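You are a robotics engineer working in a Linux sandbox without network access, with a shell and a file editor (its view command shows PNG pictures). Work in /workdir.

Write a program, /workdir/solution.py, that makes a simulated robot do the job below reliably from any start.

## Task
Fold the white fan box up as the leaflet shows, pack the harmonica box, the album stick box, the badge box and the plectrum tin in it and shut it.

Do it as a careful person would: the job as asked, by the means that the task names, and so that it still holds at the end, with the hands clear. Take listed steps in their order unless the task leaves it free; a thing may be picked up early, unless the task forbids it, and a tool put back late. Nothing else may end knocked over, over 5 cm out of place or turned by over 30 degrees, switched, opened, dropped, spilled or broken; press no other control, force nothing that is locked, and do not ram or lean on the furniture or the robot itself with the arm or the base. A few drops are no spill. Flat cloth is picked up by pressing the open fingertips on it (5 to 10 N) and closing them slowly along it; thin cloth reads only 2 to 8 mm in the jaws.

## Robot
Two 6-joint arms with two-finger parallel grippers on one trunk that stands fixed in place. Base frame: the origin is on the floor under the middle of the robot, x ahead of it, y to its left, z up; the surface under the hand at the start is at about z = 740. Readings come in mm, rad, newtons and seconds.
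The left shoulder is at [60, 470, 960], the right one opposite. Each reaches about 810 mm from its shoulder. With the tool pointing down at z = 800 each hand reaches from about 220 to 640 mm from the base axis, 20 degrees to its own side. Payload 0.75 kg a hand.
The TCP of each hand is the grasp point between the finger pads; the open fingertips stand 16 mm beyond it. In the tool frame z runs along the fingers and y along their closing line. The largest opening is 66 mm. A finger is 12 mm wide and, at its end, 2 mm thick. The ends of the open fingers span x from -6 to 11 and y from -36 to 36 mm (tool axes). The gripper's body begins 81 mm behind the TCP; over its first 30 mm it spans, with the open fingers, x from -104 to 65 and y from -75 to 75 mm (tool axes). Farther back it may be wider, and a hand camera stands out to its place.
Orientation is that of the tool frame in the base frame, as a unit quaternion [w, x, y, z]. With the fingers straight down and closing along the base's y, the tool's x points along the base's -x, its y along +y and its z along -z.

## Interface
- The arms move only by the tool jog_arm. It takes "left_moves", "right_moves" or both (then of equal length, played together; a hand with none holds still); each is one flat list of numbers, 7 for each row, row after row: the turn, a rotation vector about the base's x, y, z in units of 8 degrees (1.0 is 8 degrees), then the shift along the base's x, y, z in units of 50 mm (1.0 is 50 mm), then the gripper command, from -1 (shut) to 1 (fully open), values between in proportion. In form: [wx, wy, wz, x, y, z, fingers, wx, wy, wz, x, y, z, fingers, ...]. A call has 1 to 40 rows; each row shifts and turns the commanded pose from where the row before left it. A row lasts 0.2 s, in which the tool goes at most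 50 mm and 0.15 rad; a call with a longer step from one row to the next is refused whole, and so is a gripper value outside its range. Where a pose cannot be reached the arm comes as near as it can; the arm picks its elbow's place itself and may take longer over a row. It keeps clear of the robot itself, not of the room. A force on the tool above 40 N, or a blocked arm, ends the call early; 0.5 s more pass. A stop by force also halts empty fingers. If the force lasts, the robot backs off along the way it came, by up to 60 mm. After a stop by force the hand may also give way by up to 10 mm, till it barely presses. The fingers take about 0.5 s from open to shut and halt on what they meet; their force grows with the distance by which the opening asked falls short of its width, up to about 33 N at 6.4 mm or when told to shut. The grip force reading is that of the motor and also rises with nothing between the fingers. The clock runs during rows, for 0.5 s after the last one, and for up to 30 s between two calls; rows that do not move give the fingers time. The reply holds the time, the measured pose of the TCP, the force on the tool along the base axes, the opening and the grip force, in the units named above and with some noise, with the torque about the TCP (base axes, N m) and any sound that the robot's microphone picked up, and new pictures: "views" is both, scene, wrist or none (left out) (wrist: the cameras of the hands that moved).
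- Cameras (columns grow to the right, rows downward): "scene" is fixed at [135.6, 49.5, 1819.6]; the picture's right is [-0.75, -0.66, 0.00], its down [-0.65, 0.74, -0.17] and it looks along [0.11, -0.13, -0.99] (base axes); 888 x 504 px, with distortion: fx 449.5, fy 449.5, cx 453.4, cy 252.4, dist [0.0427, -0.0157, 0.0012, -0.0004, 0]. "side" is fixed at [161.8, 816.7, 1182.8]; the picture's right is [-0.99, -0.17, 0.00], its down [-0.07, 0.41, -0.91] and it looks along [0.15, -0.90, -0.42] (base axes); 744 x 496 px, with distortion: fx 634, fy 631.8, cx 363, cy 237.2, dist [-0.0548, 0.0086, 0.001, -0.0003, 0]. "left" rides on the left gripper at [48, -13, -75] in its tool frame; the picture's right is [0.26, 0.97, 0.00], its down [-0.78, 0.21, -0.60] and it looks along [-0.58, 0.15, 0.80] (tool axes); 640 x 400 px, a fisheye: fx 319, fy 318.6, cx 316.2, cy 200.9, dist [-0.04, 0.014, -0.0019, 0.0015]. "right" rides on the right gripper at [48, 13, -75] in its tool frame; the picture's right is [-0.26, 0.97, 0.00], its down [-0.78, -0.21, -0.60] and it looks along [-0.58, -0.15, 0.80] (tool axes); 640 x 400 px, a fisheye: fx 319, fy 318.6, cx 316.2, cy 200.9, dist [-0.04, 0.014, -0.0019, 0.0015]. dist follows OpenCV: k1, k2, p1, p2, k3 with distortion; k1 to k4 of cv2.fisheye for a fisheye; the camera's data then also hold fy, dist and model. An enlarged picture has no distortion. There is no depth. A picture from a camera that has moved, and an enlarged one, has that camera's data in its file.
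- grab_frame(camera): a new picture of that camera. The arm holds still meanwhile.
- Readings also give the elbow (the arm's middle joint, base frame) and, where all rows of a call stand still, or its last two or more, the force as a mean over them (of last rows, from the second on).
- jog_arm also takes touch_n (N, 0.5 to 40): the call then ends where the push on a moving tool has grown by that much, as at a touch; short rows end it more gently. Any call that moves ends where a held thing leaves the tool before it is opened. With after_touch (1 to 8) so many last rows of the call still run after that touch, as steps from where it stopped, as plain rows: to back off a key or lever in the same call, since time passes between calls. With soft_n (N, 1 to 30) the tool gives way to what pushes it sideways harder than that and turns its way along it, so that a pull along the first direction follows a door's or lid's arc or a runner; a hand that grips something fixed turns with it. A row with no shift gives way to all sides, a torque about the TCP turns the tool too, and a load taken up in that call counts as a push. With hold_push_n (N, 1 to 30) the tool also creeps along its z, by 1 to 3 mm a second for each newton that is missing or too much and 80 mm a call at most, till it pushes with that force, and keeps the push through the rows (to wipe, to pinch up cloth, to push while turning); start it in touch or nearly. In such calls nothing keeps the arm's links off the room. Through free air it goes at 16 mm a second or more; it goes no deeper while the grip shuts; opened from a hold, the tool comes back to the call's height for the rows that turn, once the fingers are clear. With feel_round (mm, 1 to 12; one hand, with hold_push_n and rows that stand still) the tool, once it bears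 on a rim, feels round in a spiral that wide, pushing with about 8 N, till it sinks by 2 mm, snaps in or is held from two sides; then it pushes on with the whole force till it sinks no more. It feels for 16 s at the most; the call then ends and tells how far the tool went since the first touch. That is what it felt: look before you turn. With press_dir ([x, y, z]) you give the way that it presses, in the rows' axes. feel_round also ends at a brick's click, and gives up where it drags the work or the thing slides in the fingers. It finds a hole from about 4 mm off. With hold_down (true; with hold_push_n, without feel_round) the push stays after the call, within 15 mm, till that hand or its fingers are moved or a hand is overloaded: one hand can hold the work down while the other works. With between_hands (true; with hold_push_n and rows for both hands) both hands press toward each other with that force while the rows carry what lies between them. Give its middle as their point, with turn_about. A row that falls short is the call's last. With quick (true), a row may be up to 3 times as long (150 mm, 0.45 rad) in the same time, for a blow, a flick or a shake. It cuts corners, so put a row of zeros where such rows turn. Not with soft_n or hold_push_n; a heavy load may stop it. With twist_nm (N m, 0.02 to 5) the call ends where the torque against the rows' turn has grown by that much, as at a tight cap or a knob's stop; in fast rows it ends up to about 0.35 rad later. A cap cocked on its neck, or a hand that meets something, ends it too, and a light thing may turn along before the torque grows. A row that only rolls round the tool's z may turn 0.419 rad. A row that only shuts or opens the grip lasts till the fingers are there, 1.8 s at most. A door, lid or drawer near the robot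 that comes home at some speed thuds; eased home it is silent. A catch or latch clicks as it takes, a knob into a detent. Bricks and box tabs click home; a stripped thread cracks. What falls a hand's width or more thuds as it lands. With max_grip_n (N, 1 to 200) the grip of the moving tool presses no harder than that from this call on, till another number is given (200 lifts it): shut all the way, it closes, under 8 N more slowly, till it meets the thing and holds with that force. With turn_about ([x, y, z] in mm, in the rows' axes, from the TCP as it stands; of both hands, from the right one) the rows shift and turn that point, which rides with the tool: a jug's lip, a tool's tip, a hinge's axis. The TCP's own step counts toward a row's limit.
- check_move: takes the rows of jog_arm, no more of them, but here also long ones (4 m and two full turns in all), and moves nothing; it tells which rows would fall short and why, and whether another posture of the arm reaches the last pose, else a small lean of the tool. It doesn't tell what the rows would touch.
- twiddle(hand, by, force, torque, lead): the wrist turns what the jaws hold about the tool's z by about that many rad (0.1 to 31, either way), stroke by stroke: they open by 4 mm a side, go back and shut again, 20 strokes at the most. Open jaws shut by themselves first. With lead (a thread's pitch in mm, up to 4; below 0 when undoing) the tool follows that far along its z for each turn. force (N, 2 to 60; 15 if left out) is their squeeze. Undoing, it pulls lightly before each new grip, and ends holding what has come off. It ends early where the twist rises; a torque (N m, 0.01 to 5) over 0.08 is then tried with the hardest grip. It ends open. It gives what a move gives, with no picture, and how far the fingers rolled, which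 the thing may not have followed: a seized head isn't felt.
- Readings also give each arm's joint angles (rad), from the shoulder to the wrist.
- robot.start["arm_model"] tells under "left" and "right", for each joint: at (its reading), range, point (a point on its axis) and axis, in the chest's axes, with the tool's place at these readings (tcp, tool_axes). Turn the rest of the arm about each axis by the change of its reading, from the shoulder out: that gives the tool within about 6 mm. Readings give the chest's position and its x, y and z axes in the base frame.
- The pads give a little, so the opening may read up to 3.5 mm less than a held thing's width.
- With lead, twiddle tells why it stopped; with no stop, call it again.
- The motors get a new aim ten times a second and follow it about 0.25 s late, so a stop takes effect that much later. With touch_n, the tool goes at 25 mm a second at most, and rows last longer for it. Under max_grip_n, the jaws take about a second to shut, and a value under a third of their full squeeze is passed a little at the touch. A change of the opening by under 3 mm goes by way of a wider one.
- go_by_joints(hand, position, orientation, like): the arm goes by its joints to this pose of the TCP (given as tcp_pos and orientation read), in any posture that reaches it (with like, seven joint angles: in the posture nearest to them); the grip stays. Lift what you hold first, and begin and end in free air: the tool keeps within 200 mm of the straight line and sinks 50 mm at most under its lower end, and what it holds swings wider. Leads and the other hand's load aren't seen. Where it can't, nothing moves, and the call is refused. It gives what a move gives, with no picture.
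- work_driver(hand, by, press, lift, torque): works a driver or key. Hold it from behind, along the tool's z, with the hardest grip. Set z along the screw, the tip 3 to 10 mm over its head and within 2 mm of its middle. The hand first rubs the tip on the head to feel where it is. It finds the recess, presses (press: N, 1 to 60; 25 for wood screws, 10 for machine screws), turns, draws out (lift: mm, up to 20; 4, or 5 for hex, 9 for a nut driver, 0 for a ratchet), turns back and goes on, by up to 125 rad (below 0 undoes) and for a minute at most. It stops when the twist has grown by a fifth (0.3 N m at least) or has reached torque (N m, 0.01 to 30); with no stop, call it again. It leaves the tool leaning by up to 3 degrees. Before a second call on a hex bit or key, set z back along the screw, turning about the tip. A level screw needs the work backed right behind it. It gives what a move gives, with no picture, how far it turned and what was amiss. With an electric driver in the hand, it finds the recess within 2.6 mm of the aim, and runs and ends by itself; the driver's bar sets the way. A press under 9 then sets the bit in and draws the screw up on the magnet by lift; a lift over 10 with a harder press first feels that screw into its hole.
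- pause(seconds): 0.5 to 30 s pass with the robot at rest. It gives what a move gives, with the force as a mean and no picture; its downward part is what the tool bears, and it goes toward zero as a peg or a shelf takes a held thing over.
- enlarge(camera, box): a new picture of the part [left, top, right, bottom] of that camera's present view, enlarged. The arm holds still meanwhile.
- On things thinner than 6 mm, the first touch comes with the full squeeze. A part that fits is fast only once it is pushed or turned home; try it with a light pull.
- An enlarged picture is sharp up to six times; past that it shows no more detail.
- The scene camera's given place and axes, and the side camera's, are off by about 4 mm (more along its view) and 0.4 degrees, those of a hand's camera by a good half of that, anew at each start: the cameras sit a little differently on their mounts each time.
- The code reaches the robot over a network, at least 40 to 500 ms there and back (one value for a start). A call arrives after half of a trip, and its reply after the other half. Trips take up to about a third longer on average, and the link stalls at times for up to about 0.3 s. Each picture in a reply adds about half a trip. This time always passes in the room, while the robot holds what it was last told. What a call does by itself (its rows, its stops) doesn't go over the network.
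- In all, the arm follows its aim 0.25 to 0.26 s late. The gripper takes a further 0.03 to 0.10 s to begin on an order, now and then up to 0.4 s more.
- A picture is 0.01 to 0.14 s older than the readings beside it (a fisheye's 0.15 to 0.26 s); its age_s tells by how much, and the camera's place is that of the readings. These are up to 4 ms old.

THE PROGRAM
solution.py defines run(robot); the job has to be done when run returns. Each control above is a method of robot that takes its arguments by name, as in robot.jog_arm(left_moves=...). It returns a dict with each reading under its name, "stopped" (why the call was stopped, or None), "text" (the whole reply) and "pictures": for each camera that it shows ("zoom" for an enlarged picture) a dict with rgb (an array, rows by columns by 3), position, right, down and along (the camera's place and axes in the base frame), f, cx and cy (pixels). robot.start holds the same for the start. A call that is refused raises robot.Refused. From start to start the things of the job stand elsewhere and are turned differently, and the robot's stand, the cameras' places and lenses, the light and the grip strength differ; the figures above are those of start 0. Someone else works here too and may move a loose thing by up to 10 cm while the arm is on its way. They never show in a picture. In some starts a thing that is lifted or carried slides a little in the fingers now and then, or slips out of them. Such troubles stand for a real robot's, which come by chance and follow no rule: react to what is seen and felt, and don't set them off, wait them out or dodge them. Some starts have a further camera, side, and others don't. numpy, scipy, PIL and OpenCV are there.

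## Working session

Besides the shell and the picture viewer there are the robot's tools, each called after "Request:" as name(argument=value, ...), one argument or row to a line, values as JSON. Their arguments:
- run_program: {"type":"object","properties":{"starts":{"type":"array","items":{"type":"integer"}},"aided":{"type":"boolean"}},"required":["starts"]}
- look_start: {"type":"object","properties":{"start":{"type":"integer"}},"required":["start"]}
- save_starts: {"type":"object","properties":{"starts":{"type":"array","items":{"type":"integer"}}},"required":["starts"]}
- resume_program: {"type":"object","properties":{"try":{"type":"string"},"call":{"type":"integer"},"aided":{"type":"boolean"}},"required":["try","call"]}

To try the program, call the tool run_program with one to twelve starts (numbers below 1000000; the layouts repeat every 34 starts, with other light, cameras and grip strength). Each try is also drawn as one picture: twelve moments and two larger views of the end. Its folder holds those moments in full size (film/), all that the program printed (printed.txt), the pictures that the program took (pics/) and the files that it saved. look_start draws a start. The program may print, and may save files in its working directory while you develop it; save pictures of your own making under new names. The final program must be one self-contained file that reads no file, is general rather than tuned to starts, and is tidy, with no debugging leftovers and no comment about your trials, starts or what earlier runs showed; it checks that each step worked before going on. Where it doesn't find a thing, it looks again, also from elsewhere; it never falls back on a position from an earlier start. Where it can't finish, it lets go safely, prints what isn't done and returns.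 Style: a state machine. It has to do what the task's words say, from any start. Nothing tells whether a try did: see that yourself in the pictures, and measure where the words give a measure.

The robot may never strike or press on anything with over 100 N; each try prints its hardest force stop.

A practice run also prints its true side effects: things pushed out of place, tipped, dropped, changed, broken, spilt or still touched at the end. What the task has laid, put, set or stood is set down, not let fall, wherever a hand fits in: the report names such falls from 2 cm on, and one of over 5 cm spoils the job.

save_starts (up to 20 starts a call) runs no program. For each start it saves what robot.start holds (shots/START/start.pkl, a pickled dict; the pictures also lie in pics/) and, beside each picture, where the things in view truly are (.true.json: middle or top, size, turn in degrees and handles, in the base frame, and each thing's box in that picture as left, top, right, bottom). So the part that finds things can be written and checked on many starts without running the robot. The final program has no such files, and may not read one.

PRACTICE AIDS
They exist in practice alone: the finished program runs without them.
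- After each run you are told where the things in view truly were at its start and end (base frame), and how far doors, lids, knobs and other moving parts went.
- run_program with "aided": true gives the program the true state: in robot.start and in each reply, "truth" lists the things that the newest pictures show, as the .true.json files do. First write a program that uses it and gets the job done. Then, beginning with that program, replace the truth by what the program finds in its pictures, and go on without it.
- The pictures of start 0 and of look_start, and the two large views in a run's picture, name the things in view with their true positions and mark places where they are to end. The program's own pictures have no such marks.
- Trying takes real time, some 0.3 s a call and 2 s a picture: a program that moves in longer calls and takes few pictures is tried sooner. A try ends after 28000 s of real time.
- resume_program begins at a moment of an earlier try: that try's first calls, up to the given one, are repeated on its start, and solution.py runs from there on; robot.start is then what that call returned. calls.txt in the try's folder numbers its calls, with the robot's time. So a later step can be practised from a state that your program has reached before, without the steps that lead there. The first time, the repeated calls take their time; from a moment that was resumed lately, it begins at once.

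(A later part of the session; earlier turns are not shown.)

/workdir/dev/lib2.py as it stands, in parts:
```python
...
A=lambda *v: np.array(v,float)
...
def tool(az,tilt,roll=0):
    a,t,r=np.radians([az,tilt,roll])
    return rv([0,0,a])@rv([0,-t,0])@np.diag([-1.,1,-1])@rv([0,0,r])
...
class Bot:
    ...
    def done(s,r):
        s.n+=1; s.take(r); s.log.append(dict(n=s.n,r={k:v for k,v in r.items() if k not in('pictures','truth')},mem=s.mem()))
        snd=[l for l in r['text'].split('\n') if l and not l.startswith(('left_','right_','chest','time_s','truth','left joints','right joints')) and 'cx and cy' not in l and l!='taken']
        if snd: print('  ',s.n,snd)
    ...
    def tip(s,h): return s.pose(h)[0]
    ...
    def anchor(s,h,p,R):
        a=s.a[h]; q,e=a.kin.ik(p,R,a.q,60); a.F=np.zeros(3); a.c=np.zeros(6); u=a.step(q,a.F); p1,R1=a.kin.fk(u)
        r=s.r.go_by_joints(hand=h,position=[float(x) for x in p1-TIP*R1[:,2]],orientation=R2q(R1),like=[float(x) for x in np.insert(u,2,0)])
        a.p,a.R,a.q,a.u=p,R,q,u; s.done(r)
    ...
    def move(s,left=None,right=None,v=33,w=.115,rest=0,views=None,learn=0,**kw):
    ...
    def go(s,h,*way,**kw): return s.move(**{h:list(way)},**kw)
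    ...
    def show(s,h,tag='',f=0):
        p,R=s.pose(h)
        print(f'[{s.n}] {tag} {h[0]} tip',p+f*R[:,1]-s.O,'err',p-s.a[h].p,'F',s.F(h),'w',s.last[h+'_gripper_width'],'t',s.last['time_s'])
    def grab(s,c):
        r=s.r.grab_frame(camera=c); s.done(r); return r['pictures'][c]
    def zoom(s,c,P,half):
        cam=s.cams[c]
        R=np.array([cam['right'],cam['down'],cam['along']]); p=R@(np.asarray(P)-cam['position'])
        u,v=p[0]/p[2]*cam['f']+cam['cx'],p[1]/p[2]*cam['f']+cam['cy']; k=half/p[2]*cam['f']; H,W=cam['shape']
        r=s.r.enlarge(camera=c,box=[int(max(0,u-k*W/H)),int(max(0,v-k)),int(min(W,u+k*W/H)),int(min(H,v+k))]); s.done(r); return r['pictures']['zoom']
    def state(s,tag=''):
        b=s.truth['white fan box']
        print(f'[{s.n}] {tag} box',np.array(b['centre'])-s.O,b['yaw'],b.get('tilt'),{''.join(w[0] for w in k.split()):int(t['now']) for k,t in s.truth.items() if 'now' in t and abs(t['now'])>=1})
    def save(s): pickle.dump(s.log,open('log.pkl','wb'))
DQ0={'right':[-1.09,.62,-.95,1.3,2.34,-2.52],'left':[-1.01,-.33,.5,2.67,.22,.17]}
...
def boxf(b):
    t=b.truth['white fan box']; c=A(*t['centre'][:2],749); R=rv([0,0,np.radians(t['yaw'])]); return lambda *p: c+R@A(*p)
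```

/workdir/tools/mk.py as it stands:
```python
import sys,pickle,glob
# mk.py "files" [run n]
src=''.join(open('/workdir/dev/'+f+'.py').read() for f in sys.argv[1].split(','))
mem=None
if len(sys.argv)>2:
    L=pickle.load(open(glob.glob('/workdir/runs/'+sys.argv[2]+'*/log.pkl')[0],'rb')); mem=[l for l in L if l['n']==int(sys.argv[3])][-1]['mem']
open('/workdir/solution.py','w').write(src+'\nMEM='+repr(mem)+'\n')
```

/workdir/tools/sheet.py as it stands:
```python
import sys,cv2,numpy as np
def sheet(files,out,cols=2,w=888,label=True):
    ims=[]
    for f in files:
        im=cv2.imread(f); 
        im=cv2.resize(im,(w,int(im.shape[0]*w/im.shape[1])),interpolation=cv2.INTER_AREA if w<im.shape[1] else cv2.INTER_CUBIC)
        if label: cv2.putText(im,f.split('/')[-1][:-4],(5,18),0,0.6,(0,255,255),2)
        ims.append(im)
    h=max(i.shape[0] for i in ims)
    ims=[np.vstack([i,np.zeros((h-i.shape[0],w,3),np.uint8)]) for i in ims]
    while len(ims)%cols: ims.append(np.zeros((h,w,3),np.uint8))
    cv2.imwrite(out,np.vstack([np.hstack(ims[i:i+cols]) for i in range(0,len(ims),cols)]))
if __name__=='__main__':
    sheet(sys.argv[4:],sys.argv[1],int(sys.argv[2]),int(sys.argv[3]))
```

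View /tmp/s.png

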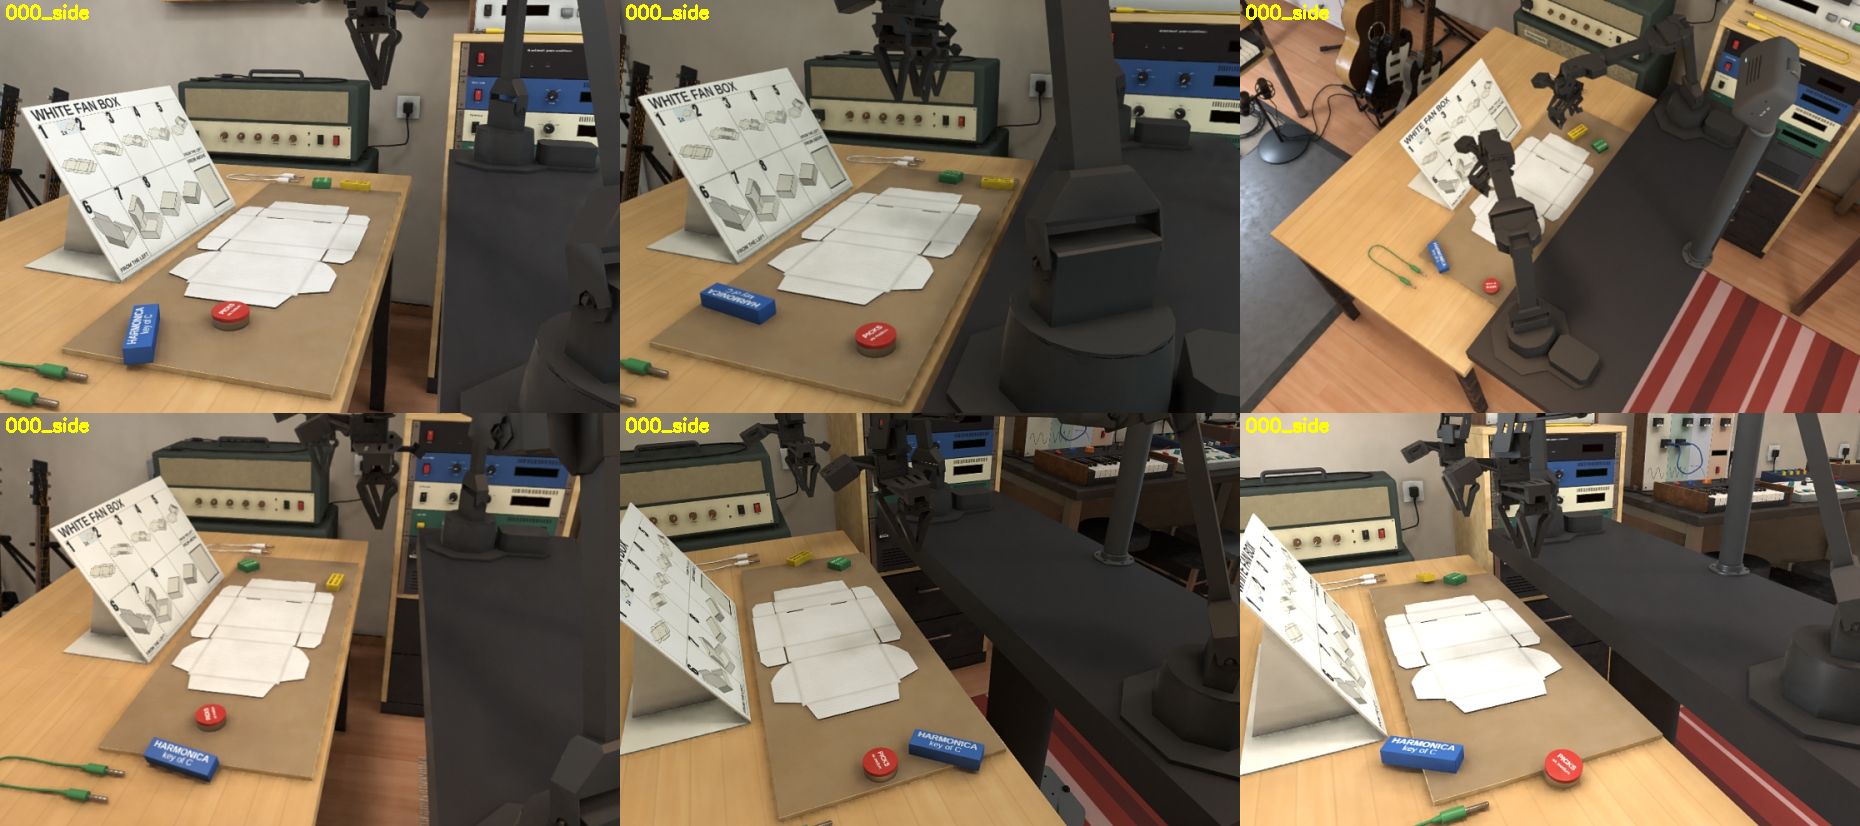

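```bash
cd /workdir; python3 - <<'E'
from PIL import Image
ims=[]
for f,b in(('shots/0/pics/000_side.png',(215,0,385,170)),('shots/14/pics/000_side.png',(150,0,400,200)),('shots/22/pics/000_side.png',(150,0,400,200)),('runs/013_start0/pics/023_side.png',(190,110,400,300))):
    import glob
    im=Image.open(f).crop(b); s=560/im.height; ims.append(im.resize((int(im.width*s),560),Image.LANCZOS).point(lambda v:min(255,int(255*(v/255)**.6))))
W=Image.new('RGB',(1400,1120))
W.paste(ims[0],(0,0));W.paste(ims[1],(700,0));W.paste(ims[2],(0,560));W.paste(ims[3],(700,560));W.save('/tmp/s.png')
E
find / -iname "*vx300*" -o -iname "*aloha*" 2>/dev/null | grep -v ^/proc | head
```

```text
(no output)
```

View /tmp/s.png

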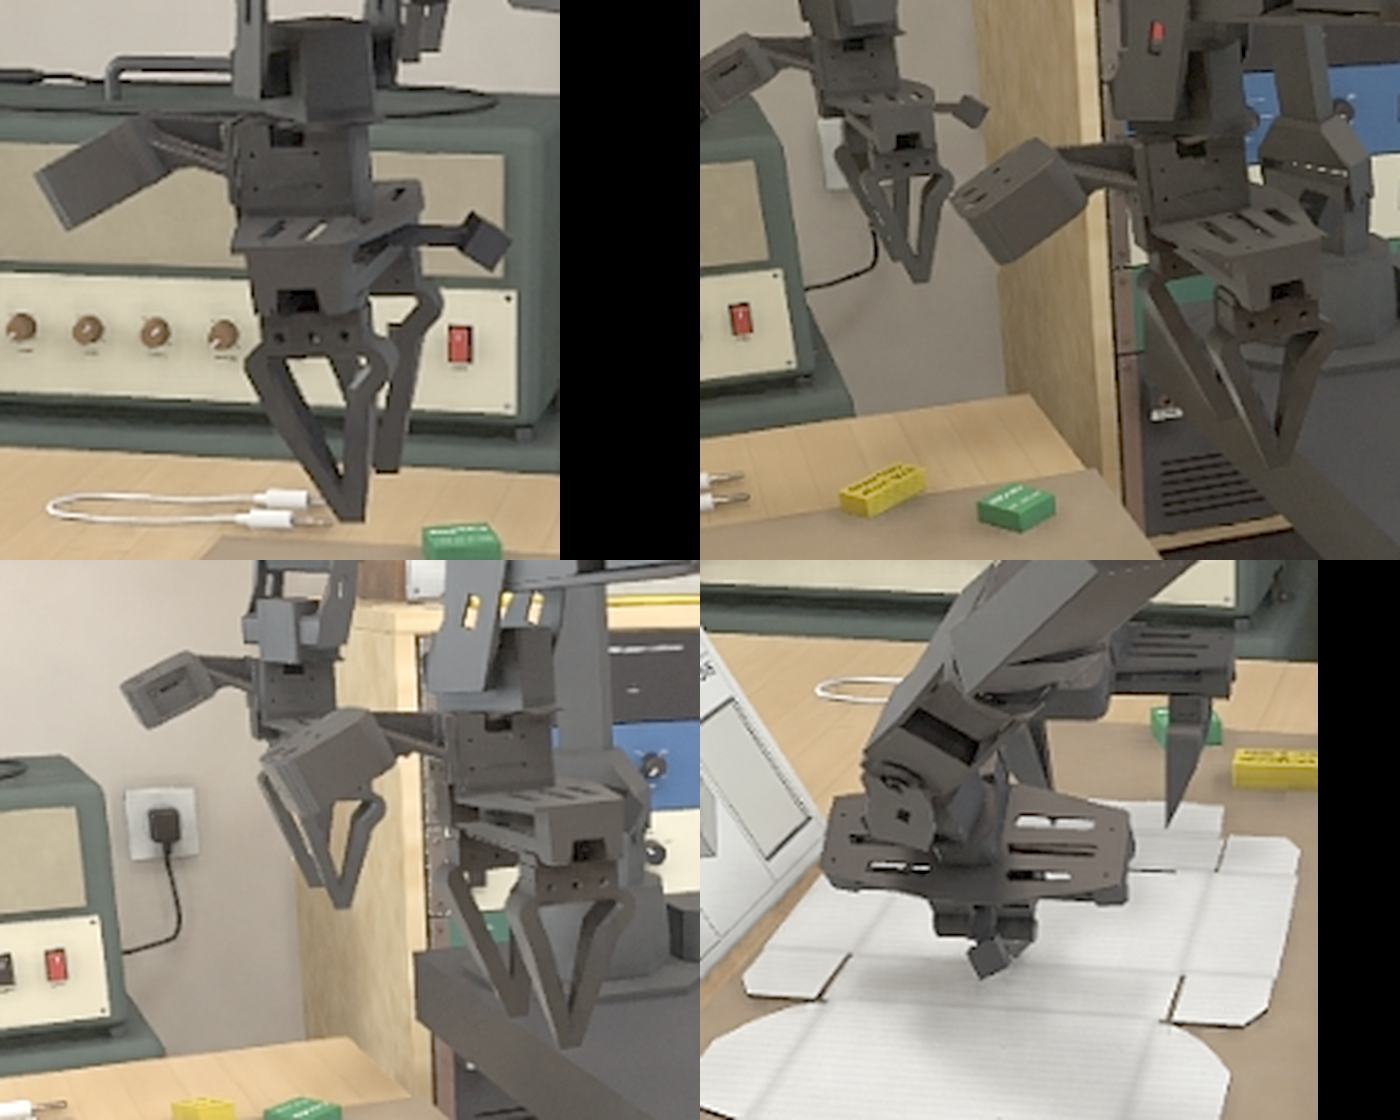

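```bash
cd /workdir
cat > dev/e8.py <<'E'
def run(robot):
    b=Bot(robot,DQ0)
    O=A(*b.truth['white fan box']['centre'][:2],749); b.O=O
    b.anchor('left',A(380,60,900),tool(-40,0)); b.anchor('right',A(400,-330,950),tool(30,0))
    Rl=tool(-75,40); Rr=tool(90,45,90); sg=-np.sign(Rr[2,1]); f=-Rr[:,1]*33*sg
    for sx in(-1,1):
        B=boxf(b); T=lambda *p: B(*p)+f
        up=[W(b.a['left'].p+A(0,0,25),F=A(0,0,0))] if sx>0 else []
        b.move(left=up+[W(B(sx*15,25,30),Rl,-1),W(B(sx*15,25,14),v=12)],right=[W(T(sx*113,-140,70),Rr,1),W(T(sx*113,-140,12),v=20)],learn=.7)
        b.move(left=[W(B(sx*15,25,6),v=5),W(F=A(0,0,-22))],right=[W(T(sx*113,-140,.5),v=5),W(F=A(0,0,-4))]); b.show('left'); b.show('right',f=33*sg)
        b.go('right',W(T(sx*113,-127,.5),v=4),W(F=A(0,8,-4))); b.show('right','edge',33*sg); p0=b.tip('right')
        def arc(a,N=7):
            a=np.radians(a); return W(p0+60*A(0,1-np.cos(a),np.sin(a)),F=N*A(0,np.cos(a),-np.sin(a)))
        b.go('right',*[arc(x) for x in range(0,36,5)],v=6); b.show('right','lifted',33*sg); b.zoom('side',B(sx*110,-90,20),60); b.state()
        B=boxf(b)
        b.go('right',W(F=A(0,0,0)),W(T(sx*115,-142,30)),W(T(sx*115,-142,2)),W(T(sx*122,-100,1)),W(T(sx*124,-72,1),v=8),v=15); b.show('right','notch',33*sg); b.zoom('side',B(sx*110,-90,20),60); b.state()
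        b.go('right',W(T(sx*124,-66,2),F=A(0,4,0)),W(T(sx*124,-60,8)),W(T(sx*124,-52,12),F=A(0,0,0)),v=4); b.show('right','under',33*sg); b.zoom('side',B(sx*110,-90,20),60); b.state()
        def wall(a,r=38):
            a=np.radians(a); return W(T(sx*(89+r*np.cos(a)+7*np.sin(a)),-50,max(8,1.5+r*np.sin(a)-2*np.cos(a))))
        b.go('right',*[wall(x) for x in range(30,91,15)],v=12); b.show('right','90',33*sg); b.zoom('side',B(sx*80,-70,20),70); b.state()
        b.go('right',*[wall(x) for x in range(105,181,15)],W(F=A(0,0,-4)),v=12); b.show('right','170',33*sg); b.zoom('side',B(sx*80,-70,20),70); b.state()
        b.go('right',W(F=A(0,0,0)),*[wall(x) for x in range(165,59,-15)],W(T(sx*125,-60,80)),v=20); b.grab('side'); b.state('free')
    b.save()
E
python3 tools/mk.py lib2,e8
```

```text
(no output)
```

Request:
run_program(
  starts=[0],
  aided=true,
)

```text
start 0: the program ran to its end; ended at 50 s after 32 calls; force stops 1, the hardest at 40 N; side effects: fan box is still touched; picture: runs/014_start0/film.png
truly, at the start (base frame, mm): white fan box middle [412.0, -129.0, 750.0], turned 0.0 degrees; harmonica box middle [359.0, 318.0, 760.0], turned 108.0 degrees; white fan box inside top [412.0, -127.0, 752.0], turned 0.0 degrees; album stick box middle [311.0, -363.0, 758.0], turned -176.0 degrees; badge box middle [394.0, -443.0, 758.0], turned -158.0 degrees; plectrum tin middle [282.0, 212.0, 758.0], turned -55.0 degrees; white fan box left lid wing middle [308.0, 64.0, 750.0], turned to 0.0 degrees (shut 90.0, open 0.0); white fan box lid middle [412.0, 61.0, 750.0], turned to 0.0 degrees (shut 90.0, open 0.0); white fan box left back ear middle [298.0, -32.0, 750.0], turned to 0.0 degrees (shut 90.0, open 0.0); white fan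 box back wall middle [412.0, -31.0, 750.0], turned to -0.0 degrees (shut 90.0, open 0.0); packing project board middle [397.0, -70.0, 744.0], turned -90.0 degrees; white fan box lid flap middle [412.0, 148.0, 750.0], turned to 0.0 degrees (shut 90.0, open 0.0); white fan box left side middle [297.0, -129.0, 750.0], turned to 0.0 degrees (shut 90.0, open 0.0); white fan box right lid wing middle [516.0, 64.0, 750.0], turned to 0.0 degrees (shut 90.0, open 0.0); white fan box right back ear middle [526.0, -32.0, 750.0], turned to 0.0 degrees (shut 90.0, open 0.0); white fan box right side middle [527.0, -129.0, 750.0], turned to 0.0 degrees (shut 90.0, open 0.0)
truly, at the end (base frame, mm): white fan box middle [420.0, -89.0, 750.0], turned -6.0 degrees; harmonica box middle [359.0, 318.0, 760.0], turned 108.0 degrees; white fan box inside top [420.0, -88.0, 752.0], turned -6.0 degrees; album stick box middle [311.0, -363.0, 758.0], turned -176.0 degrees; badge box middle [394.0, -443.0, 758.0], turned -158.0 degrees; plectrum tin middle [282.0, 212.0, 758.0], turned -55.0 degrees; packing project board middle [397.0, -70.0, 744.0], turned -90.0 degrees; white fan box back wall middle [430.0, 7.0, 751.0], turned to 0.2 degrees (shut 90.0, open 0.0); white fan box right front ear middle [525.0, -186.0, 774.0], turned to 53.8 degrees (shut 90.0, open 0.0); white fan box right side middle [534.0, -101.0, 751.0], turned to 0.7 degrees (shut 90.0, open 0.0); white fan box right back ear middle [544.0, -5.0, 751.0], turned to 1.1 degrees (shut 90.0, open 0.0); white fan box left side middle [306.0, -78.0, 751.0], turned to 1.1 degrees (shut 90.0, open 0.0); white fan box left back ear middle [316.0, 18.0, 752.0], turned to 1.1 degrees (shut 90.0, open 0.0); white fan box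 front wall middle [410.0, -186.0, 751.0], turned to 0.1 degrees (shut 90.0, open 0.0); white fan box lid middle [439.0, 99.0, 751.0], turned to -0.2 degrees (shut 90.0, open 0.0); white fan box wall top middle [407.0, -215.0, 751.0], turned to 0.0 degrees (shut 90.0, open 0.0)
truly, parts that move: white fan box left lid wing turns from 90 (shut) to 0 (open) degrees: 0 at the start, 0 to 0 on the way, 0 at the end; white fan box lid turns from 90 (shut) to 0 (open) degrees: 0 at the start, -0.2 to 0 on the way, -0.2 at the end; white fan box left back ear turns from 90 (shut) to 0 (open) degrees: 0 at the start, 0 to 1.1 on the way, 1.1 at the end; white fan box back wall turns from 90 (shut) to 0 (open) degrees: -0 at the start, -0 to 0.4 on the way, 0.2 at the end; white fan box lid flap turns from 90 (shut) to 0 (open) degrees: 0 at the start, 0 to 0 on the way, 0 at the end; white fan box left side turns from 90 (shut) to 0 (open) degrees: 0 at the start, 0 to 1.4 on the way, 1.1 at the end; white fan box right lid wing turns from 90 (shut) to 0 (open) degrees: 0 at the start, 0 to 0 on the way, 0 at the end; white fan box right back ear turns from 90 (shut) to 0 (open) degrees: 0 at the start, 0 to 1.2 on the way, 1.1 at the end
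tool passed its limit at 40 N (the readings are from after the stop); the commanded pose is now the measured one
[8] notch r tip [-114.7 -120.2    1. ] err [0. 0. 0.] F [0.7 0.1 0.7] w 66.0 t 14.5
[9]  box [2. 3. 1.] -2.0 0 {'lfe': 1}
   10 ['stops so far: 1, the hardest at 40 N']
[10] under r tip [-126.1  -55.3    9.6] err [-0.8 -3.1 -2.7] F [ 0.2 -1.1 -2.8] w 66.0 t 19.5
[11]  box [ 3. 33.  2.] -11.0 0 {'lfe': 20}
   12 ['stops so far: 1, the hardest at 40 N']
[12] 90 r tip [-99.8 -52.4  37.8] err [-2.6 -2.1 -1.9] F [-2.2 -2.1  0.2] w 66.0 t 21.5
[13]  box [ 4. 33.  2.] -10.0 0 {'ls': 1, 'lfe': 45}
   14 ['stops so far: 1, the hardest at 40 N']
[14] 170 r tip [-55.7 -53.3   4. ] err [-3.7 -2.9 -4.5] F [-0.4  0.5  2.2] w 65.9 t 23.9
[15]  box [ 5. 34.  1.] -10.0 0 {'ls': 1, 'lfe': 18}
   16 ['stops so far: 1, the hardest at 40 N']
[17] free box [ 4. 34.  1.] -10.0 0 {'ls': 1, 'lfe': 18}
   18 ['stops so far: 1, the hardest at 40 N']
   19 ['stops so far: 1, the hardest at 40 N']
[19]  l tip [20.3 68.1  8.8] err [-2.8 12.1  2.8] F [ 5.6 -5.2 11.3] w 0.0 t 31.9
[19]  r tip [  91.5 -126.     0.1] err [ 0.5 -2.6 -0.3] F [ 0.5 -0.8  8.2] w 65.1 t 31.9
   20 ['stops so far: 1, the hardest at 40 N']
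[20] edge r tip [  89.6 -107.5    0.5] err [-3.6  3.2 -0. ] F [-2.  -7.6  2.2] w 65.9 t 33.5
   21 ['stops so far: 1, the hardest at 40 N']
[21] lifted r tip [ 84.5 -99.   28.5] err [-4.7 -2.2 -6.6] F [-2.1 -7.2  0.3] w 65.9 t 35.8
[22]  box [ 5. 38.  1.] -9.0 0 {'ls': 1, 'lfe': 18, 'rfe': 27}
   23 ['stops so far: 1, the hardest at 40 N']
[23] notch r tip [118.2 -57.9   0.5] err [ 2.1 -5.3 -0.6] F [-2.9 -3.   2.7] w 65.9 t 39.2
[24]  box [ 7. 39.  1.] -7.0 0 {'ls': 1, 'lfe': 18, 'rfe': 33}
   25 ['stops so far: 1, the hardest at 40 N']
[25] under r tip [118.3 -45.1   3.2] err [ -0.4 -12.   -9.1] F [-4.3 -4.2 -0.9] w 65.9 t 41.8
[26]  box [ 8. 39.  2.] -6.0 0 {'ls': 1, 'rs': 4, 'lfe': 18, 'rfe': 44}
   27 ['stops so far: 1, the hardest at 40 N']
[27] 90 r tip [ 90.4 -29.5  35.4] err [-1.3 -2.9 -4.3] F [ 3.6  0.6 -1.3] w 65.9 t 43.8
[28]  box [ 8. 40.  1.] -6.0 0 {'lbe': 1, 'ls': 1, 'rbe': 1, 'rs': 2, 'lfe': 18, 'rfe': 108}
   29 ['stops so far: 1, the hardest at 40 N']
[29] 170 r tip [ 43.9 -21.7   3.3] err [-3.6 -2.1 -4.9] F [1.4 0.7 3.4] w 65.5 t 46.2
[30]  box [ 8. 40.  1.] -6.0 0 {'lbe': 1, 'ls': 1, 'rbe': 1, 'lfe': 18, 'rfe': 54}
   31 ['stops so far: 1, the hardest at 40 N']
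[32] free box [ 8. 40.  1.] -6.0 0 {'lbe': 1, 'ls': 1, 'rbe': 1, 'lfe': 18, 'rfe': 53}
```

```bash
cd /workdir; head -20 runs/014_start0/printed.txt; python3 tools/sheet.py /tmp/s.png 3 620 $(ls runs/014_start0/pics/*zoom.png | sed -n '1p;2p;3p;6p;7p;8p')
```

```text
[4]  l tip [-14.6  24.6   8.9] err [ 0.4 -0.4  2.9] F [ 4.1 -3.2 19.9] w 0.0 t 7.6
[4]  r tip [-112.4 -139.3    0.7] err [0.4 0.7 0.2] F [1.8 0.8 6.6] w 65.3 t 7.6
[5] edge r tip [-110.6 -127.3    1. ] err [ 2.4 -0.3  0.6] F [-0.8 -9.8  1.8] w 66.0 t 9.3
[6] lifted r tip [-114.7 -112.    35. ] err [-4.3  4.3 -0.3] F [ 0.3  0.2 -2.4] w 66.0 t 11.7
[7]  box [0. 0. 1.] 0.0 0 {'lfe': 1}
   8 ['stops so far: 1, the hardest at 40 N', 'stopped in row 10 (right hand): the force on the tool passed its limit at 40 N (the readings are from after the stop); the commanded pose is now the measured one']
  STOP stopped in row 10 (right hand): the force on the tool passed its limit at 40 N (the readings are from after the stop); the commanded pose is now the measured one
[8] notch r tip [-114.7 -120.2    1. ] err [0. 0. 0.] F [0.7 0.1 0.7] w 66.0 t 14.5
[9]  box [2. 3. 1.] -2.0 0 {'lfe': 1}
   10 ['stops so far: 1, the hardest at 40 N']
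[10] under r tip [-126.1  -55.3    9.6] err [-0.8 -3.1 -2.7] F [ 0.2 -1.1 -2.8] w 66.0 t 19.5
[11]  box [ 3. 33.  2.] -11.0 0 {'lfe': 20}
   12 ['stops so far: 1, the hardest at 40 N']
[12] 90 r tip [-99.8 -52.4  37.8] err [-2.6 -2.1 -1.9] F [-2.2 -2.1  0.2] w 66.0 t 21.5
[13]  box [ 4. 33.  2.] -10.0 0 {'ls': 1, 'lfe': 45}
   14 ['stops so far: 1, the hardest at 40 N']
[14] 170 r tip [-55.7 -53.3   4. ] err [-3.7 -2.9 -4.5] F [-0.4  0.5  2.2] w 65.9 t 23.9
[15]  box [ 5. 34.  1.] -10.0 0 {'ls': 1, 'lfe': 18}
   16 ['stops so far: 1, the hardest at 40 N']
[17] free box [ 4. 34.  1.] -10.0 0 {'ls': 1, 'lfe': 18}
```

View /tmp/s.png

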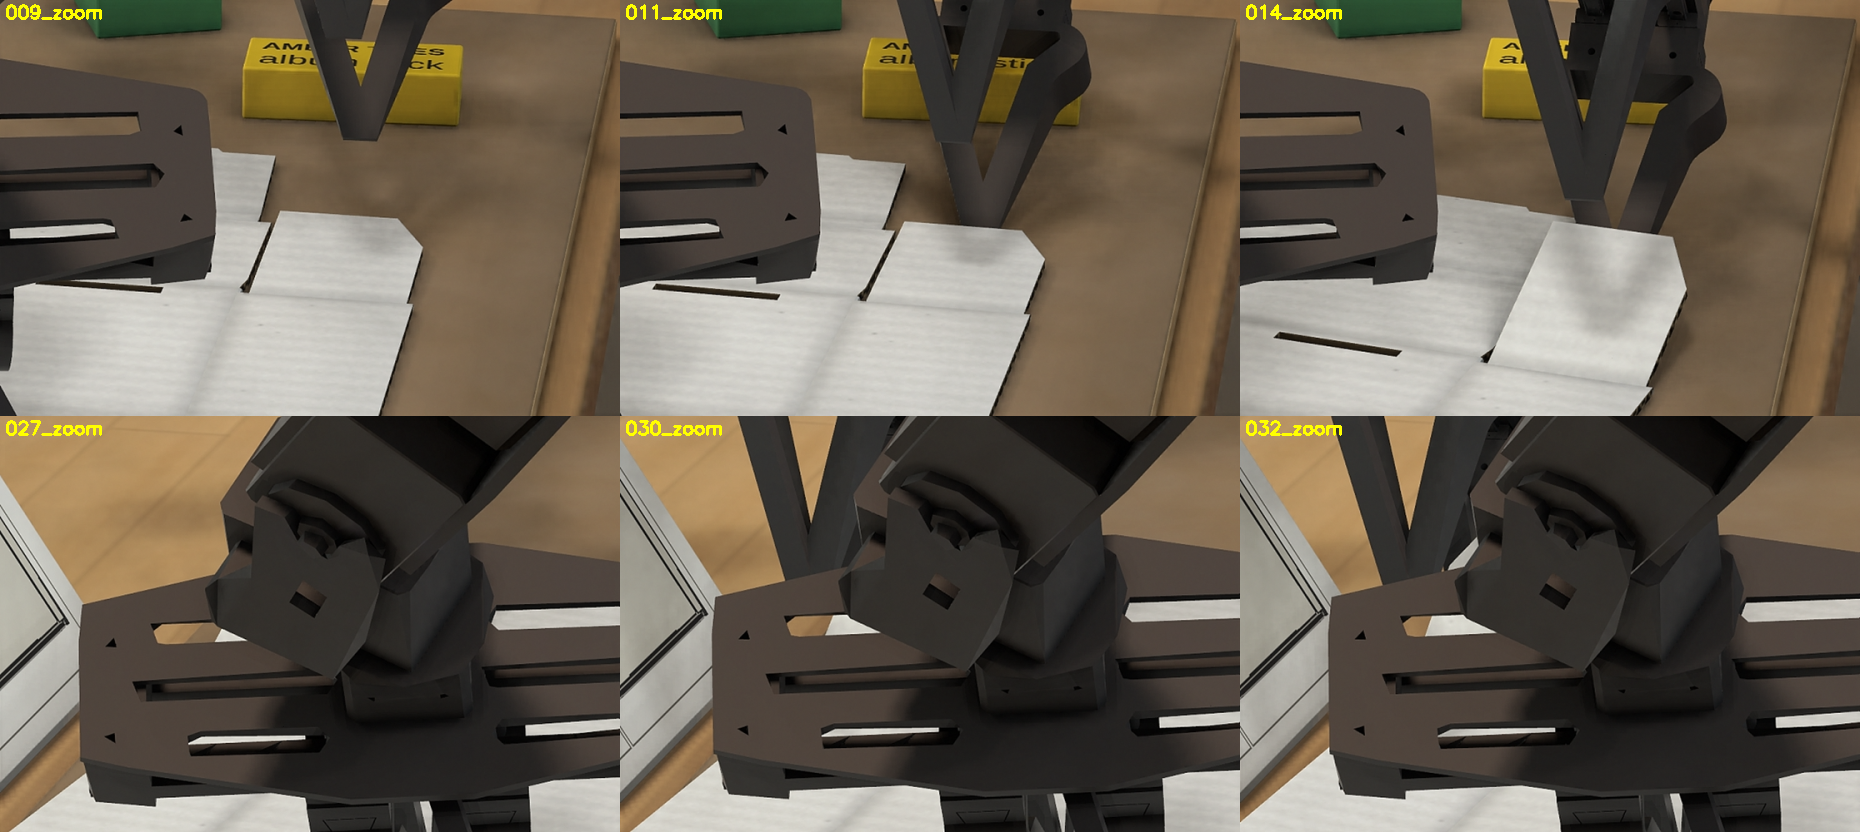

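```bash
cd /workdir; sed -i "s/if l and not l.startswith((/if l and not l.startswith(('stops so far',/" dev/lib2.py; cat > dev/e9.py <<'E'
def run(robot):
    b=Bot(robot,DQ0)
    O=A(*b.truth['white fan box']['centre'][:2],749); b.O=O
    b.anchor('left',A(380,60,900),tool(-40,0)); b.anchor('right',A(400,-330,950),tool(30,0))
    Rl=tool(-60,35); B=boxf(b)
    b.move(left=[W(B(-40,45,30),Rl,-1),W(B(-40,45,14),v=12)],right=[W(B(-113,-140,90),tool(90,10,90),1)],learn=.7)
    b.move(left=[W(B(-40,45,6),v=5),W(F=A(0,0,-22))]); b.show('left')
    def lift(P,d,az,t,N,key,Fz=5,roll=90):
        B=boxf(b); Rr=tool(az,t,roll); sg=-np.sign(Rr[:,1]@d); f=-Rr[:,1]*33*sg; p=B(*P)+f
        b.go('right',W(p-d*10+A(0,0,18),Rr,1),W(p-d*10+A(0,0,8),v=10),learn=.7)
        b.go('right',W(p-d*8,v=5),W(F=A(0,0,-Fz)),W(p+d,v=4),W(F=d*N+A(0,0,-Fz))); b.show('right','   edge',33*sg); p0=b.tip('right')
        b.go('right',W(p0,F=d*N),W(p0+A(0,0,9)+d,v=3),views='scene'); b.show('right','   up',33*sg)
        print('RESULT',key,'tilt',t,'N',N,'angle',b.truth[key]['now'],'rise',round((b.tip('right')-p0)[2],1),'box',np.array(b.truth['white fan box']['centre'])-O,b.truth['white fan box']['yaw'])
        b.go('right',W(F=A(0,0,0)),W(p0-d*10+A(0,0,12)))
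    for t in(8,22,36,55):
        for N in(4,10): lift((-112,-128,0),A(0,1,0),90,t,N,'left front ear')
    b.go('right',W(b.a['right'].p+A(0,0,40)))
    for t in(3,18):
        for N in(5,10): lift((-139.4,-50,0),A(1,0,0),0,t,N,'left side')
    b.save()
E
python3 tools/mk.py lib2,e9
```

```text
(no output)
```

Request:
run_program(
  starts=[0],
  aided=true,
)

```text
start 0: the program ran to its end; ended at 88 s after 53 calls; force stops 0; side effects: fan box is still touched; picture: runs/015_start0/film.png
truly, at the start (base frame, mm): white fan box middle [412.0, -129.0, 750.0], turned 0.0 degrees; harmonica box middle [359.0, 318.0, 760.0], turned 108.0 degrees; white fan box inside top [412.0, -127.0, 752.0], turned 0.0 degrees; album stick box middle [311.0, -363.0, 758.0], turned -176.0 degrees; badge box middle [394.0, -443.0, 758.0], turned -158.0 degrees; plectrum tin middle [282.0, 212.0, 758.0], turned -55.0 degrees; white fan box left lid wing middle [308.0, 64.0, 750.0], turned to 0.0 degrees (shut 90.0, open 0.0); white fan box lid middle [412.0, 61.0, 750.0], turned to 0.0 degrees (shut 90.0, open 0.0); white fan box left back ear middle [298.0, -32.0, 750.0], turned to 0.0 degrees (shut 90.0, open 0.0); white fan box back wall middle [412.0, -31.0, 750.0], turned to -0.0 degrees (shut 90.0, open 0.0); packing project board middle [397.0, -70.0, 744.0], turned -90.0 degrees; white fan box lid flap middle [412.0, 148.0, 750.0], turned to 0.0 degrees (shut 90.0, open 0.0); white fan box left side middle [297.0, -129.0, 750.0], turned to 0.0 degrees (shut 90.0, open 0.0); white fan box right lid wing middle [516.0, 64.0, 750.0], turned to 0.0 degrees (shut 90.0, open 0.0); white fan box right back ear middle [526.0, -32.0, 750.0], turned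 to 0.0 degrees (shut 90.0, open 0.0); white fan box right side middle [527.0, -129.0, 750.0], turned to 0.0 degrees (shut 90.0, open 0.0)
truly, at the end (base frame, mm): white fan box middle [417.0, -123.0, 750.0], turned 2.0 degrees; harmonica box middle [359.0, 318.0, 760.0], turned 108.0 degrees; white fan box inside top [417.0, -122.0, 752.0], turned 2.0 degrees; album stick box middle [311.0, -363.0, 758.0], turned -176.0 degrees; badge box middle [394.0, -443.0, 758.0], turned -158.0 degrees; plectrum tin middle [282.0, 212.0, 758.0], turned -55.0 degrees; packing project board middle [397.0, -70.0, 744.0], turned -90.0 degrees; white fan box left front ear middle [306.0, -225.0, 751.0], turned to -0.0 degrees (shut 90.0, open 0.0); white fan box back wall middle [413.0, -26.0, 751.0], turned to 0.3 degrees (shut 90.0, open 0.0); white fan box left side middle [302.0, -128.0, 751.0], turned to 0.9 degrees (shut 90.0, open 0.0); white fan box left back ear middle [299.0, -31.0, 751.0], turned to 0.2 degrees (shut 90.0, open 0.0); white fan box front wall middle [421.0, -220.0, 751.0], turned to 0.1 degrees (shut 90.0, open 0.0); white fan box lid middle [410.0, 66.0, 751.0], turned to -0.3 degrees (shut 90.0, open 0.0); white fan box wall top middle [422.0, -249.0, 751.0], turned to -0.0 degrees (shut 90.0, open 0.0); white fan box left lid wing middle [306.0, 65.0, 751.0], turned to 0.0 degrees (shut 90.0, open 0.0); white fan box right back ear middle [528.0, -22.0, 751.0], turned to 0.1 degrees (shut 90.0, open 0.0)
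truly, parts that move: white fan box left lid wing turns from 90 (shut) to 0 (open) degrees: 0 at the start, 0 to 0 on the way, 0 at the end; white fan box lid turns from 90 (shut) to 0 (open) degrees: 0 at the start, -0.3 to 0 on the way, -0.3 at the end; white fan box left back ear turns from 90 (shut) to 0 (open) degrees: 0 at the start, 0 to 0.2 on the way, 0.2 at the end; white fan box back wall turns from 90 (shut) to 0 (open) degrees: -0 at the start, -0 to 0.3 on the way, 0.3 at the end; white fan box lid flap turns from 90 (shut) to 0 (open) degrees: 0 at the start, 0 to 0 on the way, 0 at the end; white fan box left side turns from 90 (shut) to 0 (open) degrees: 0 at the start, 0 to 8.5 on the way, 0.9 at the end; white fan box right lid wing turns from 90 (shut) to 0 (open) degrees: 0 at the start, 0 to 0 on the way, 0 at the end; white fan box right back ear turns from 90 (shut) to 0 (open) degrees: 0 at the start, 0 to 0.1 on the way, 0.1 at the end
5.7 -1.5 -3.8] w 65.9 t 68.2
RESULT left side tilt 3 N 5 angle 7.9 rise 6.5 box [0. 2. 1.] -1.0
[43]    edge r tip [-138.2  -46.3   -0.3] err [ 1.1 -0.4 -0.3] F [-9.8 -2.1 -0.7] w 65.9 t 72.8
[44]    up r tip [-134.9  -47.6    6.3] err [ 2.3 -1.4 -2.5] F [-8.4 -1.4 -3.9] w 65.9 t 74.5
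RESULT left side tilt 3 N 10 angle 8.5 rise 6.5 box [4. 5. 1.] 2.0
  IK right [-111.2  -48.8   18.2] 5.0 [ 1.   0.4  2.1 -0.6  0.5  3.1]
  IK right [-110.2  -48.8   14.2] 6.9 [ 1.   0.4  2.1 -0.6  0.5  3.1]
  IK right [-109.2  -48.8   10.2] 8.8 [ 1.   0.4  2.1 -0.6  0.5  3.1]
  IK right [-109.2  -48.8   10.2] 8.8 [ 1.   0.4  2.1 -0.6  0.5  3.1]
  IK right [-106.2  -48.8   10.2] 6.6 [ 1.   0.4  2.1 -0.6  0.5  3.1]
  IK right [-103.2  -48.8   10.2] 4.4 [ 1.   0.4  2.1 -0.6  0.5  3.1]
  IK right [-100.2  -48.8   10.2] 2.3 [ 1.   0.4  2.1 -0.6  0.5  3.1]
  IK right [-100.2  -48.8   10.2] 2.3 [ 1.   0.4  2.1 -0.6  0.5  3.1]
   47 ['right hand out of reach, approached as far as the arm can: row 1 (row 1: joint 6 at its end (1 is at the shoulder); short by 6.0 mm and 0.035 rad)']
[47]    edge r tip [-141.1  -49.5    8.7] err [-9.4  0.7  8.4] F [ 0.7 -0.1  1. ] w 65.9 t 78.3
  IK right [-109.6  -48.2   18.6] 3.5 [ 1.   0.4  2.1 -0.6  0.5  3.1]
[48]    up r tip [-155.1  -52.    21.2] err [-14.9  -2.8   3.1] F [-0.2  0.3 -2.7] w 65.9 t 80.1
RESULT left side tilt 18 N 5 angle 0.8 rise 12.1 box [5. 6. 1.] 2.0
  IK right [-119.6  -48.2   30.6] 3.1 [ 1.1  0.3  2.2 -0.5  0.6  3.1]
  IK right [-111.2  -48.8   18.2] 5.0 [ 1.   0.4  2.1 -0.6  0.5  3.1]
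  IK right [-110.2  -48.8   14.2] 6.9 [ 1.   0.4  2.1 -0.6  0.5  3.1]
  IK right [-109.2  -48.8   10.2] 8.8 [ 1.   0.4  2.1 -0.6  0.5  3.1]
  IK right [-109.2  -48.8   10.2] 8.8 [ 1.   0.4  2.1 -0.6  0.5  3.1]
  IK right [-106.2  -48.8   10.2] 6.6 [ 1.   0.4  2.1 -0.6  0.5  3.1]
  IK right [-103.2  -48.8   10.2] 4.4 [ 1.   0.4  2.1 -0.6  0.5  3.1]
  IK right [-100.2  -48.8   10.2] 2.3 [ 1.   0.4  2.1 -0.6  0.5  3.1]
  IK right [-100.2  -48.8   10.2] 2.3 [ 1.   0.4  2.1 -0.6  0.5  3.1]
  IK right [-100.2  -48.8   10.2] 2.3 [ 1.   0.4  2.1 -0.6  0.5  3.1]
[51]    edge r tip [-134.4  -50.8    2. ] err [-2.6 -1.4  1.4] F [-6.3  0.4 -1.3] w 65.9 t 84.7
  IK right [-102.8  -50.2   11.6] 3.3 [ 1.   0.4  2.1 -0.6  0.5  3.1]
[52]    up r tip [-125.2  -52.    16.6] err [ 8.  -2.   6.3] F [-0.3  0.  -1.8] w 65.9 t 86.4
RESULT left side tilt 18 N 10 angle 0.9 rise 15.3 box [5. 6. 1.] 2.0
  IK right [-112.8  -50.2   23.6] 2.7 [ 1.   0.4  2.2 -0.5  0.5  3.1]
```

```bash
cd /workdir; cat runs/015_start0/printed.txt
```

```text
[4]  l tip [-41.6  43.5   8.4] err [-1.6 -1.5  2.4] F [ 4.5 -7.1 19.5] w 0.0 t 7.0
[6]    edge r tip [-111.8 -126.1    0.3] err [0.4 0.9 0.4] F [ 0.  -6.2 -0.2] w 65.9 t 10.7
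[7]    up r tip [-111.6 -125.6    8.6] err [ 0.3 -0.5 -1. ] F [ 0. -5. -2.] w 65.9 t 12.3
RESULT left front ear tilt 8 N 4 angle 7.7 rise 8.0 box [0. 0. 1.] 0.0
[10]    edge r tip [-110.9 -125.2    0.7] err [1.4 1.8 0.9] F [-1.2 -9.8 -0.2] w 65.9 t 17.0
[11]    up r tip [-111.  -124.7    8.3] err [-0.2 -0.4 -1.7] F [ -1.9 -10.6  -1.7] w 65.9 t 18.7
RESULT left front ear tilt 8 N 10 angle 7.3 rise 7.3 box [0. 1. 1.] 0.0
[14]    edge r tip [-110.5 -124.7    0.9] err [1.6 1.2 1. ] F [ 0.6 -4.3  0.6] w 65.9 t 23.9
[15]    up r tip [-109.4 -124.     9.3] err [ 1.1 -0.2 -0.7] F [-1.6 -6.7 -1.6] w 65.9 t 25.5
RESULT left front ear tilt 22 N 4 angle 8.2 rise 8.3 box [0. 1. 1.] 0.0
[18]    edge r tip [-110.5 -124.1    1.5] err [1.5 1.9 1.6] F [-1.7 -8.6  0. ] w 65.9 t 30.1
[19]    up r tip [-110.9 -110.7   14.8] err [-1.1 12.3  4.6] F [ 0.5 -0.5 -2.4] w 65.9 t 31.8
RESULT left front ear tilt 22 N 10 angle 0.5 rise 13.6 box [-1.  1.  1.] -1.0
[22]    edge r tip [-112.6 -124.5    1. ] err [ 2.9 -0.5  1.1] F [-0.2 -5.3  2.2] w 65.9 t 36.8
[23]    up r tip [-112.4 -119.2   12.4] err [-0.3  4.2  2.5] F [-0.7 -1.  -1.6] w 65.9 t 38.5
RESULT left front ear tilt 36 N 4 angle 0.8 rise 11.5 box [-1.  1.  1.] -1.0
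[26]    edge r tip [-112.9 -123.8    1.3] err [2.5 0.3 1.2] F [-0.2 -9.  -0.9] w 65.9 t 43.0
[27]    up r tip [-114.  -112.1   14.8] err [-2.1 10.3  4.9] F [-0.9  0.2 -1.5] w 65.9 t 44.7
RESULT left front ear tilt 36 N 10 angle 0.1 rise 13.9 box [-1.  2.  1.] -1.0
[30]    edge r tip [-112.4 -125.5    0.5] err [ 3.  -2.5  0.5] F [-3.  -7.3  7.6] w 65.8 t 49.7
[31]    up r tip [-112.7 -124.8   10.2] err [-0.4 -0.3  0.8] F [ 1.5 -2.9 -4. ] w 65.9 t 51.4
RESULT left front ear tilt 55 N 4 angle 8.9 rise 9.8 box [-1.  2.  1.] -1.0
[34]    edge r tip [-112.2 -124.9    0.9] err [ 3.3 -2.   1. ] F [ -1.5 -11.5   4.5] w 65.9 t 56.0
[35]    up r tip [-112.4 -123.6    9.7] err [-0.4  0.3 -0.2] F [ 1.7 -8.  -2.6] w 65.9 t 57.7
RESULT left front ear tilt 55 N 10 angle 8.6 rise 8.8 box [-1.  2.  1.] -1.0
[39]    edge r tip [-142.3  -43.4   -0.1] err [-2.1  2.5 -0.3] F [-7.7 -1.2 -0.6] w 65.9 t 66.5
[40]    up r tip [-141.4  -43.5    6.4] err [-0.1 -0.4 -2.5] F [-5.7 -1.5 -3.8] w 65.9 t 68.2
RESULT left side tilt 3 N 5 angle 7.9 rise 6.5 box [0. 2. 1.] -1.0
[43]    edge r tip [-138.2  -46.3   -0.3] err [ 1.1 -0.4 -0.3] F [-9.8 -2.1 -0.7] w 65.9 t 72.8
[44]    up r tip [-134.9  -47.6    6.3] err [ 2.3 -1.4 -2.5] F [-8.4 -1.4 -3.9] w 65.9 t 74.5
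RESULT left side tilt 3 N 10 angle 8.5 rise 6.5 box [4. 5. 1.] 2.0
  IK right [-111.2  -48.8   18.2] 5.0 [ 1.   0.4  2.1 -0.6  0.5  3.1]
  IK right [-110.2  -48.8   14.2] 6.9 [ 1.   0.4  2.1 -0.6  0.5  3.1]
  IK right [-109.2  -48.8   10.2] 8.8 [ 1.   0.4  2.1 -0.6  0.5  3.1]
  IK right [-109.2  -48.8   10.2] 8.8 [ 1.   0.4  2.1 -0.6  0.5  3.1]
  IK right [-106.2  -48.8   10.2] 6.6 [ 1.   0.4  2.1 -0.6  0.5  3.1]
  IK right [-103.2  -48.8   10.2] 4.4 [ 1.   0.4  2.1 -0.6  0.5  3.1]
  IK right [-100.2  -48.8   10.2] 2.3 [ 1.   0.4  2.1 -0.6  0.5  3.1]
  IK right [-100.2  -48.8   10.2] 2.3 [ 1.   0.4  2.1 -0.6  0.5  3.1]
   47 ['right hand out of reach, approached as far as the arm can: row 1 (row 1: joint 6 at its end (1 is at the shoulder); short by 6.0 mm and 0.035 rad)']
[47]    edge r tip [-141.1  -49.5    8.7] err [-9.4  0.7  8.4] F [ 0.7 -0.1  1. ] w 65.9 t 78.3
  IK right [-109.6  -48.2   18.6] 3.5 [ 1.   0.4  2.1 -0.6  0.5  3.1]
[48]    up r tip [-155.1  -52.    21.2] err [-14.9  -2.8   3.1] F [-0.2  0.3 -2.7] w 65.9 t 80.1
RESULT left side tilt 18 N 5 angle 0.8 rise 12.1 box [5. 6. 1.] 2.0
  IK right [-119.6  -48.2   30.6] 3.1 [ 1.1  0.3  2.2 -0.5  0.6  3.1]
  IK right [-111.2  -48.8   18.2] 5.0 [ 1.   0.4  2.1 -0.6  0.5  3.1]
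  IK right [-110.2  -48.8   14.2] 6.9 [ 1.   0.4  2.1 -0.6  0.5  3.1]
  IK right [-109.2  -48.8   10.2] 8.8 [ 1.   0.4  2.1 -0.6  0.5  3.1]
  IK right [-109.2  -48.8   10.2] 8.8 [ 1.   0.4  2.1 -0.6  0.5  3.1]
  IK right [-106.2  -48.8   10.2] 6.6 [ 1.   0.4  2.1 -0.6  0.5  3.1]
  IK right [-103.2  -48.8   10.2] 4.4 [ 1.   0.4  2.1 -0.6  0.5  3.1]
  IK right [-100.2  -48.8   10.2] 2.3 [ 1.   0.4  2.1 -0.6  0.5  3.1]
  IK right [-100.2  -48.8   10.2] 2.3 [ 1.   0.4  2.1 -0.6  0.5  3.1]
  IK right [-100.2  -48.8   10.2] 2.3 [ 1.   0.4  2.1 -0.6  0.5  3.1]
[51]    edge r tip [-134.4  -50.8    2. ] err [-2.6 -1.4  1.4] F [-6.3  0.4 -1.3] w 65.9 t 84.7
  IK right [-102.8  -50.2   11.6] 3.3 [ 1.   0.4  2.1 -0.6  0.5  3.1]
[52]    up r tip [-125.2  -52.    16.6] err [ 8.  -2.   6.3] F [-0.3  0.  -1.8] w 65.9 t 86.4
RESULT left side tilt 18 N 10 angle 0.9 rise 15.3 box [5. 6. 1.] 2.0
  IK right [-112.8  -50.2   23.6] 2.7 [ 1.   0.4  2.2 -0.5  0.5  3.1]
```

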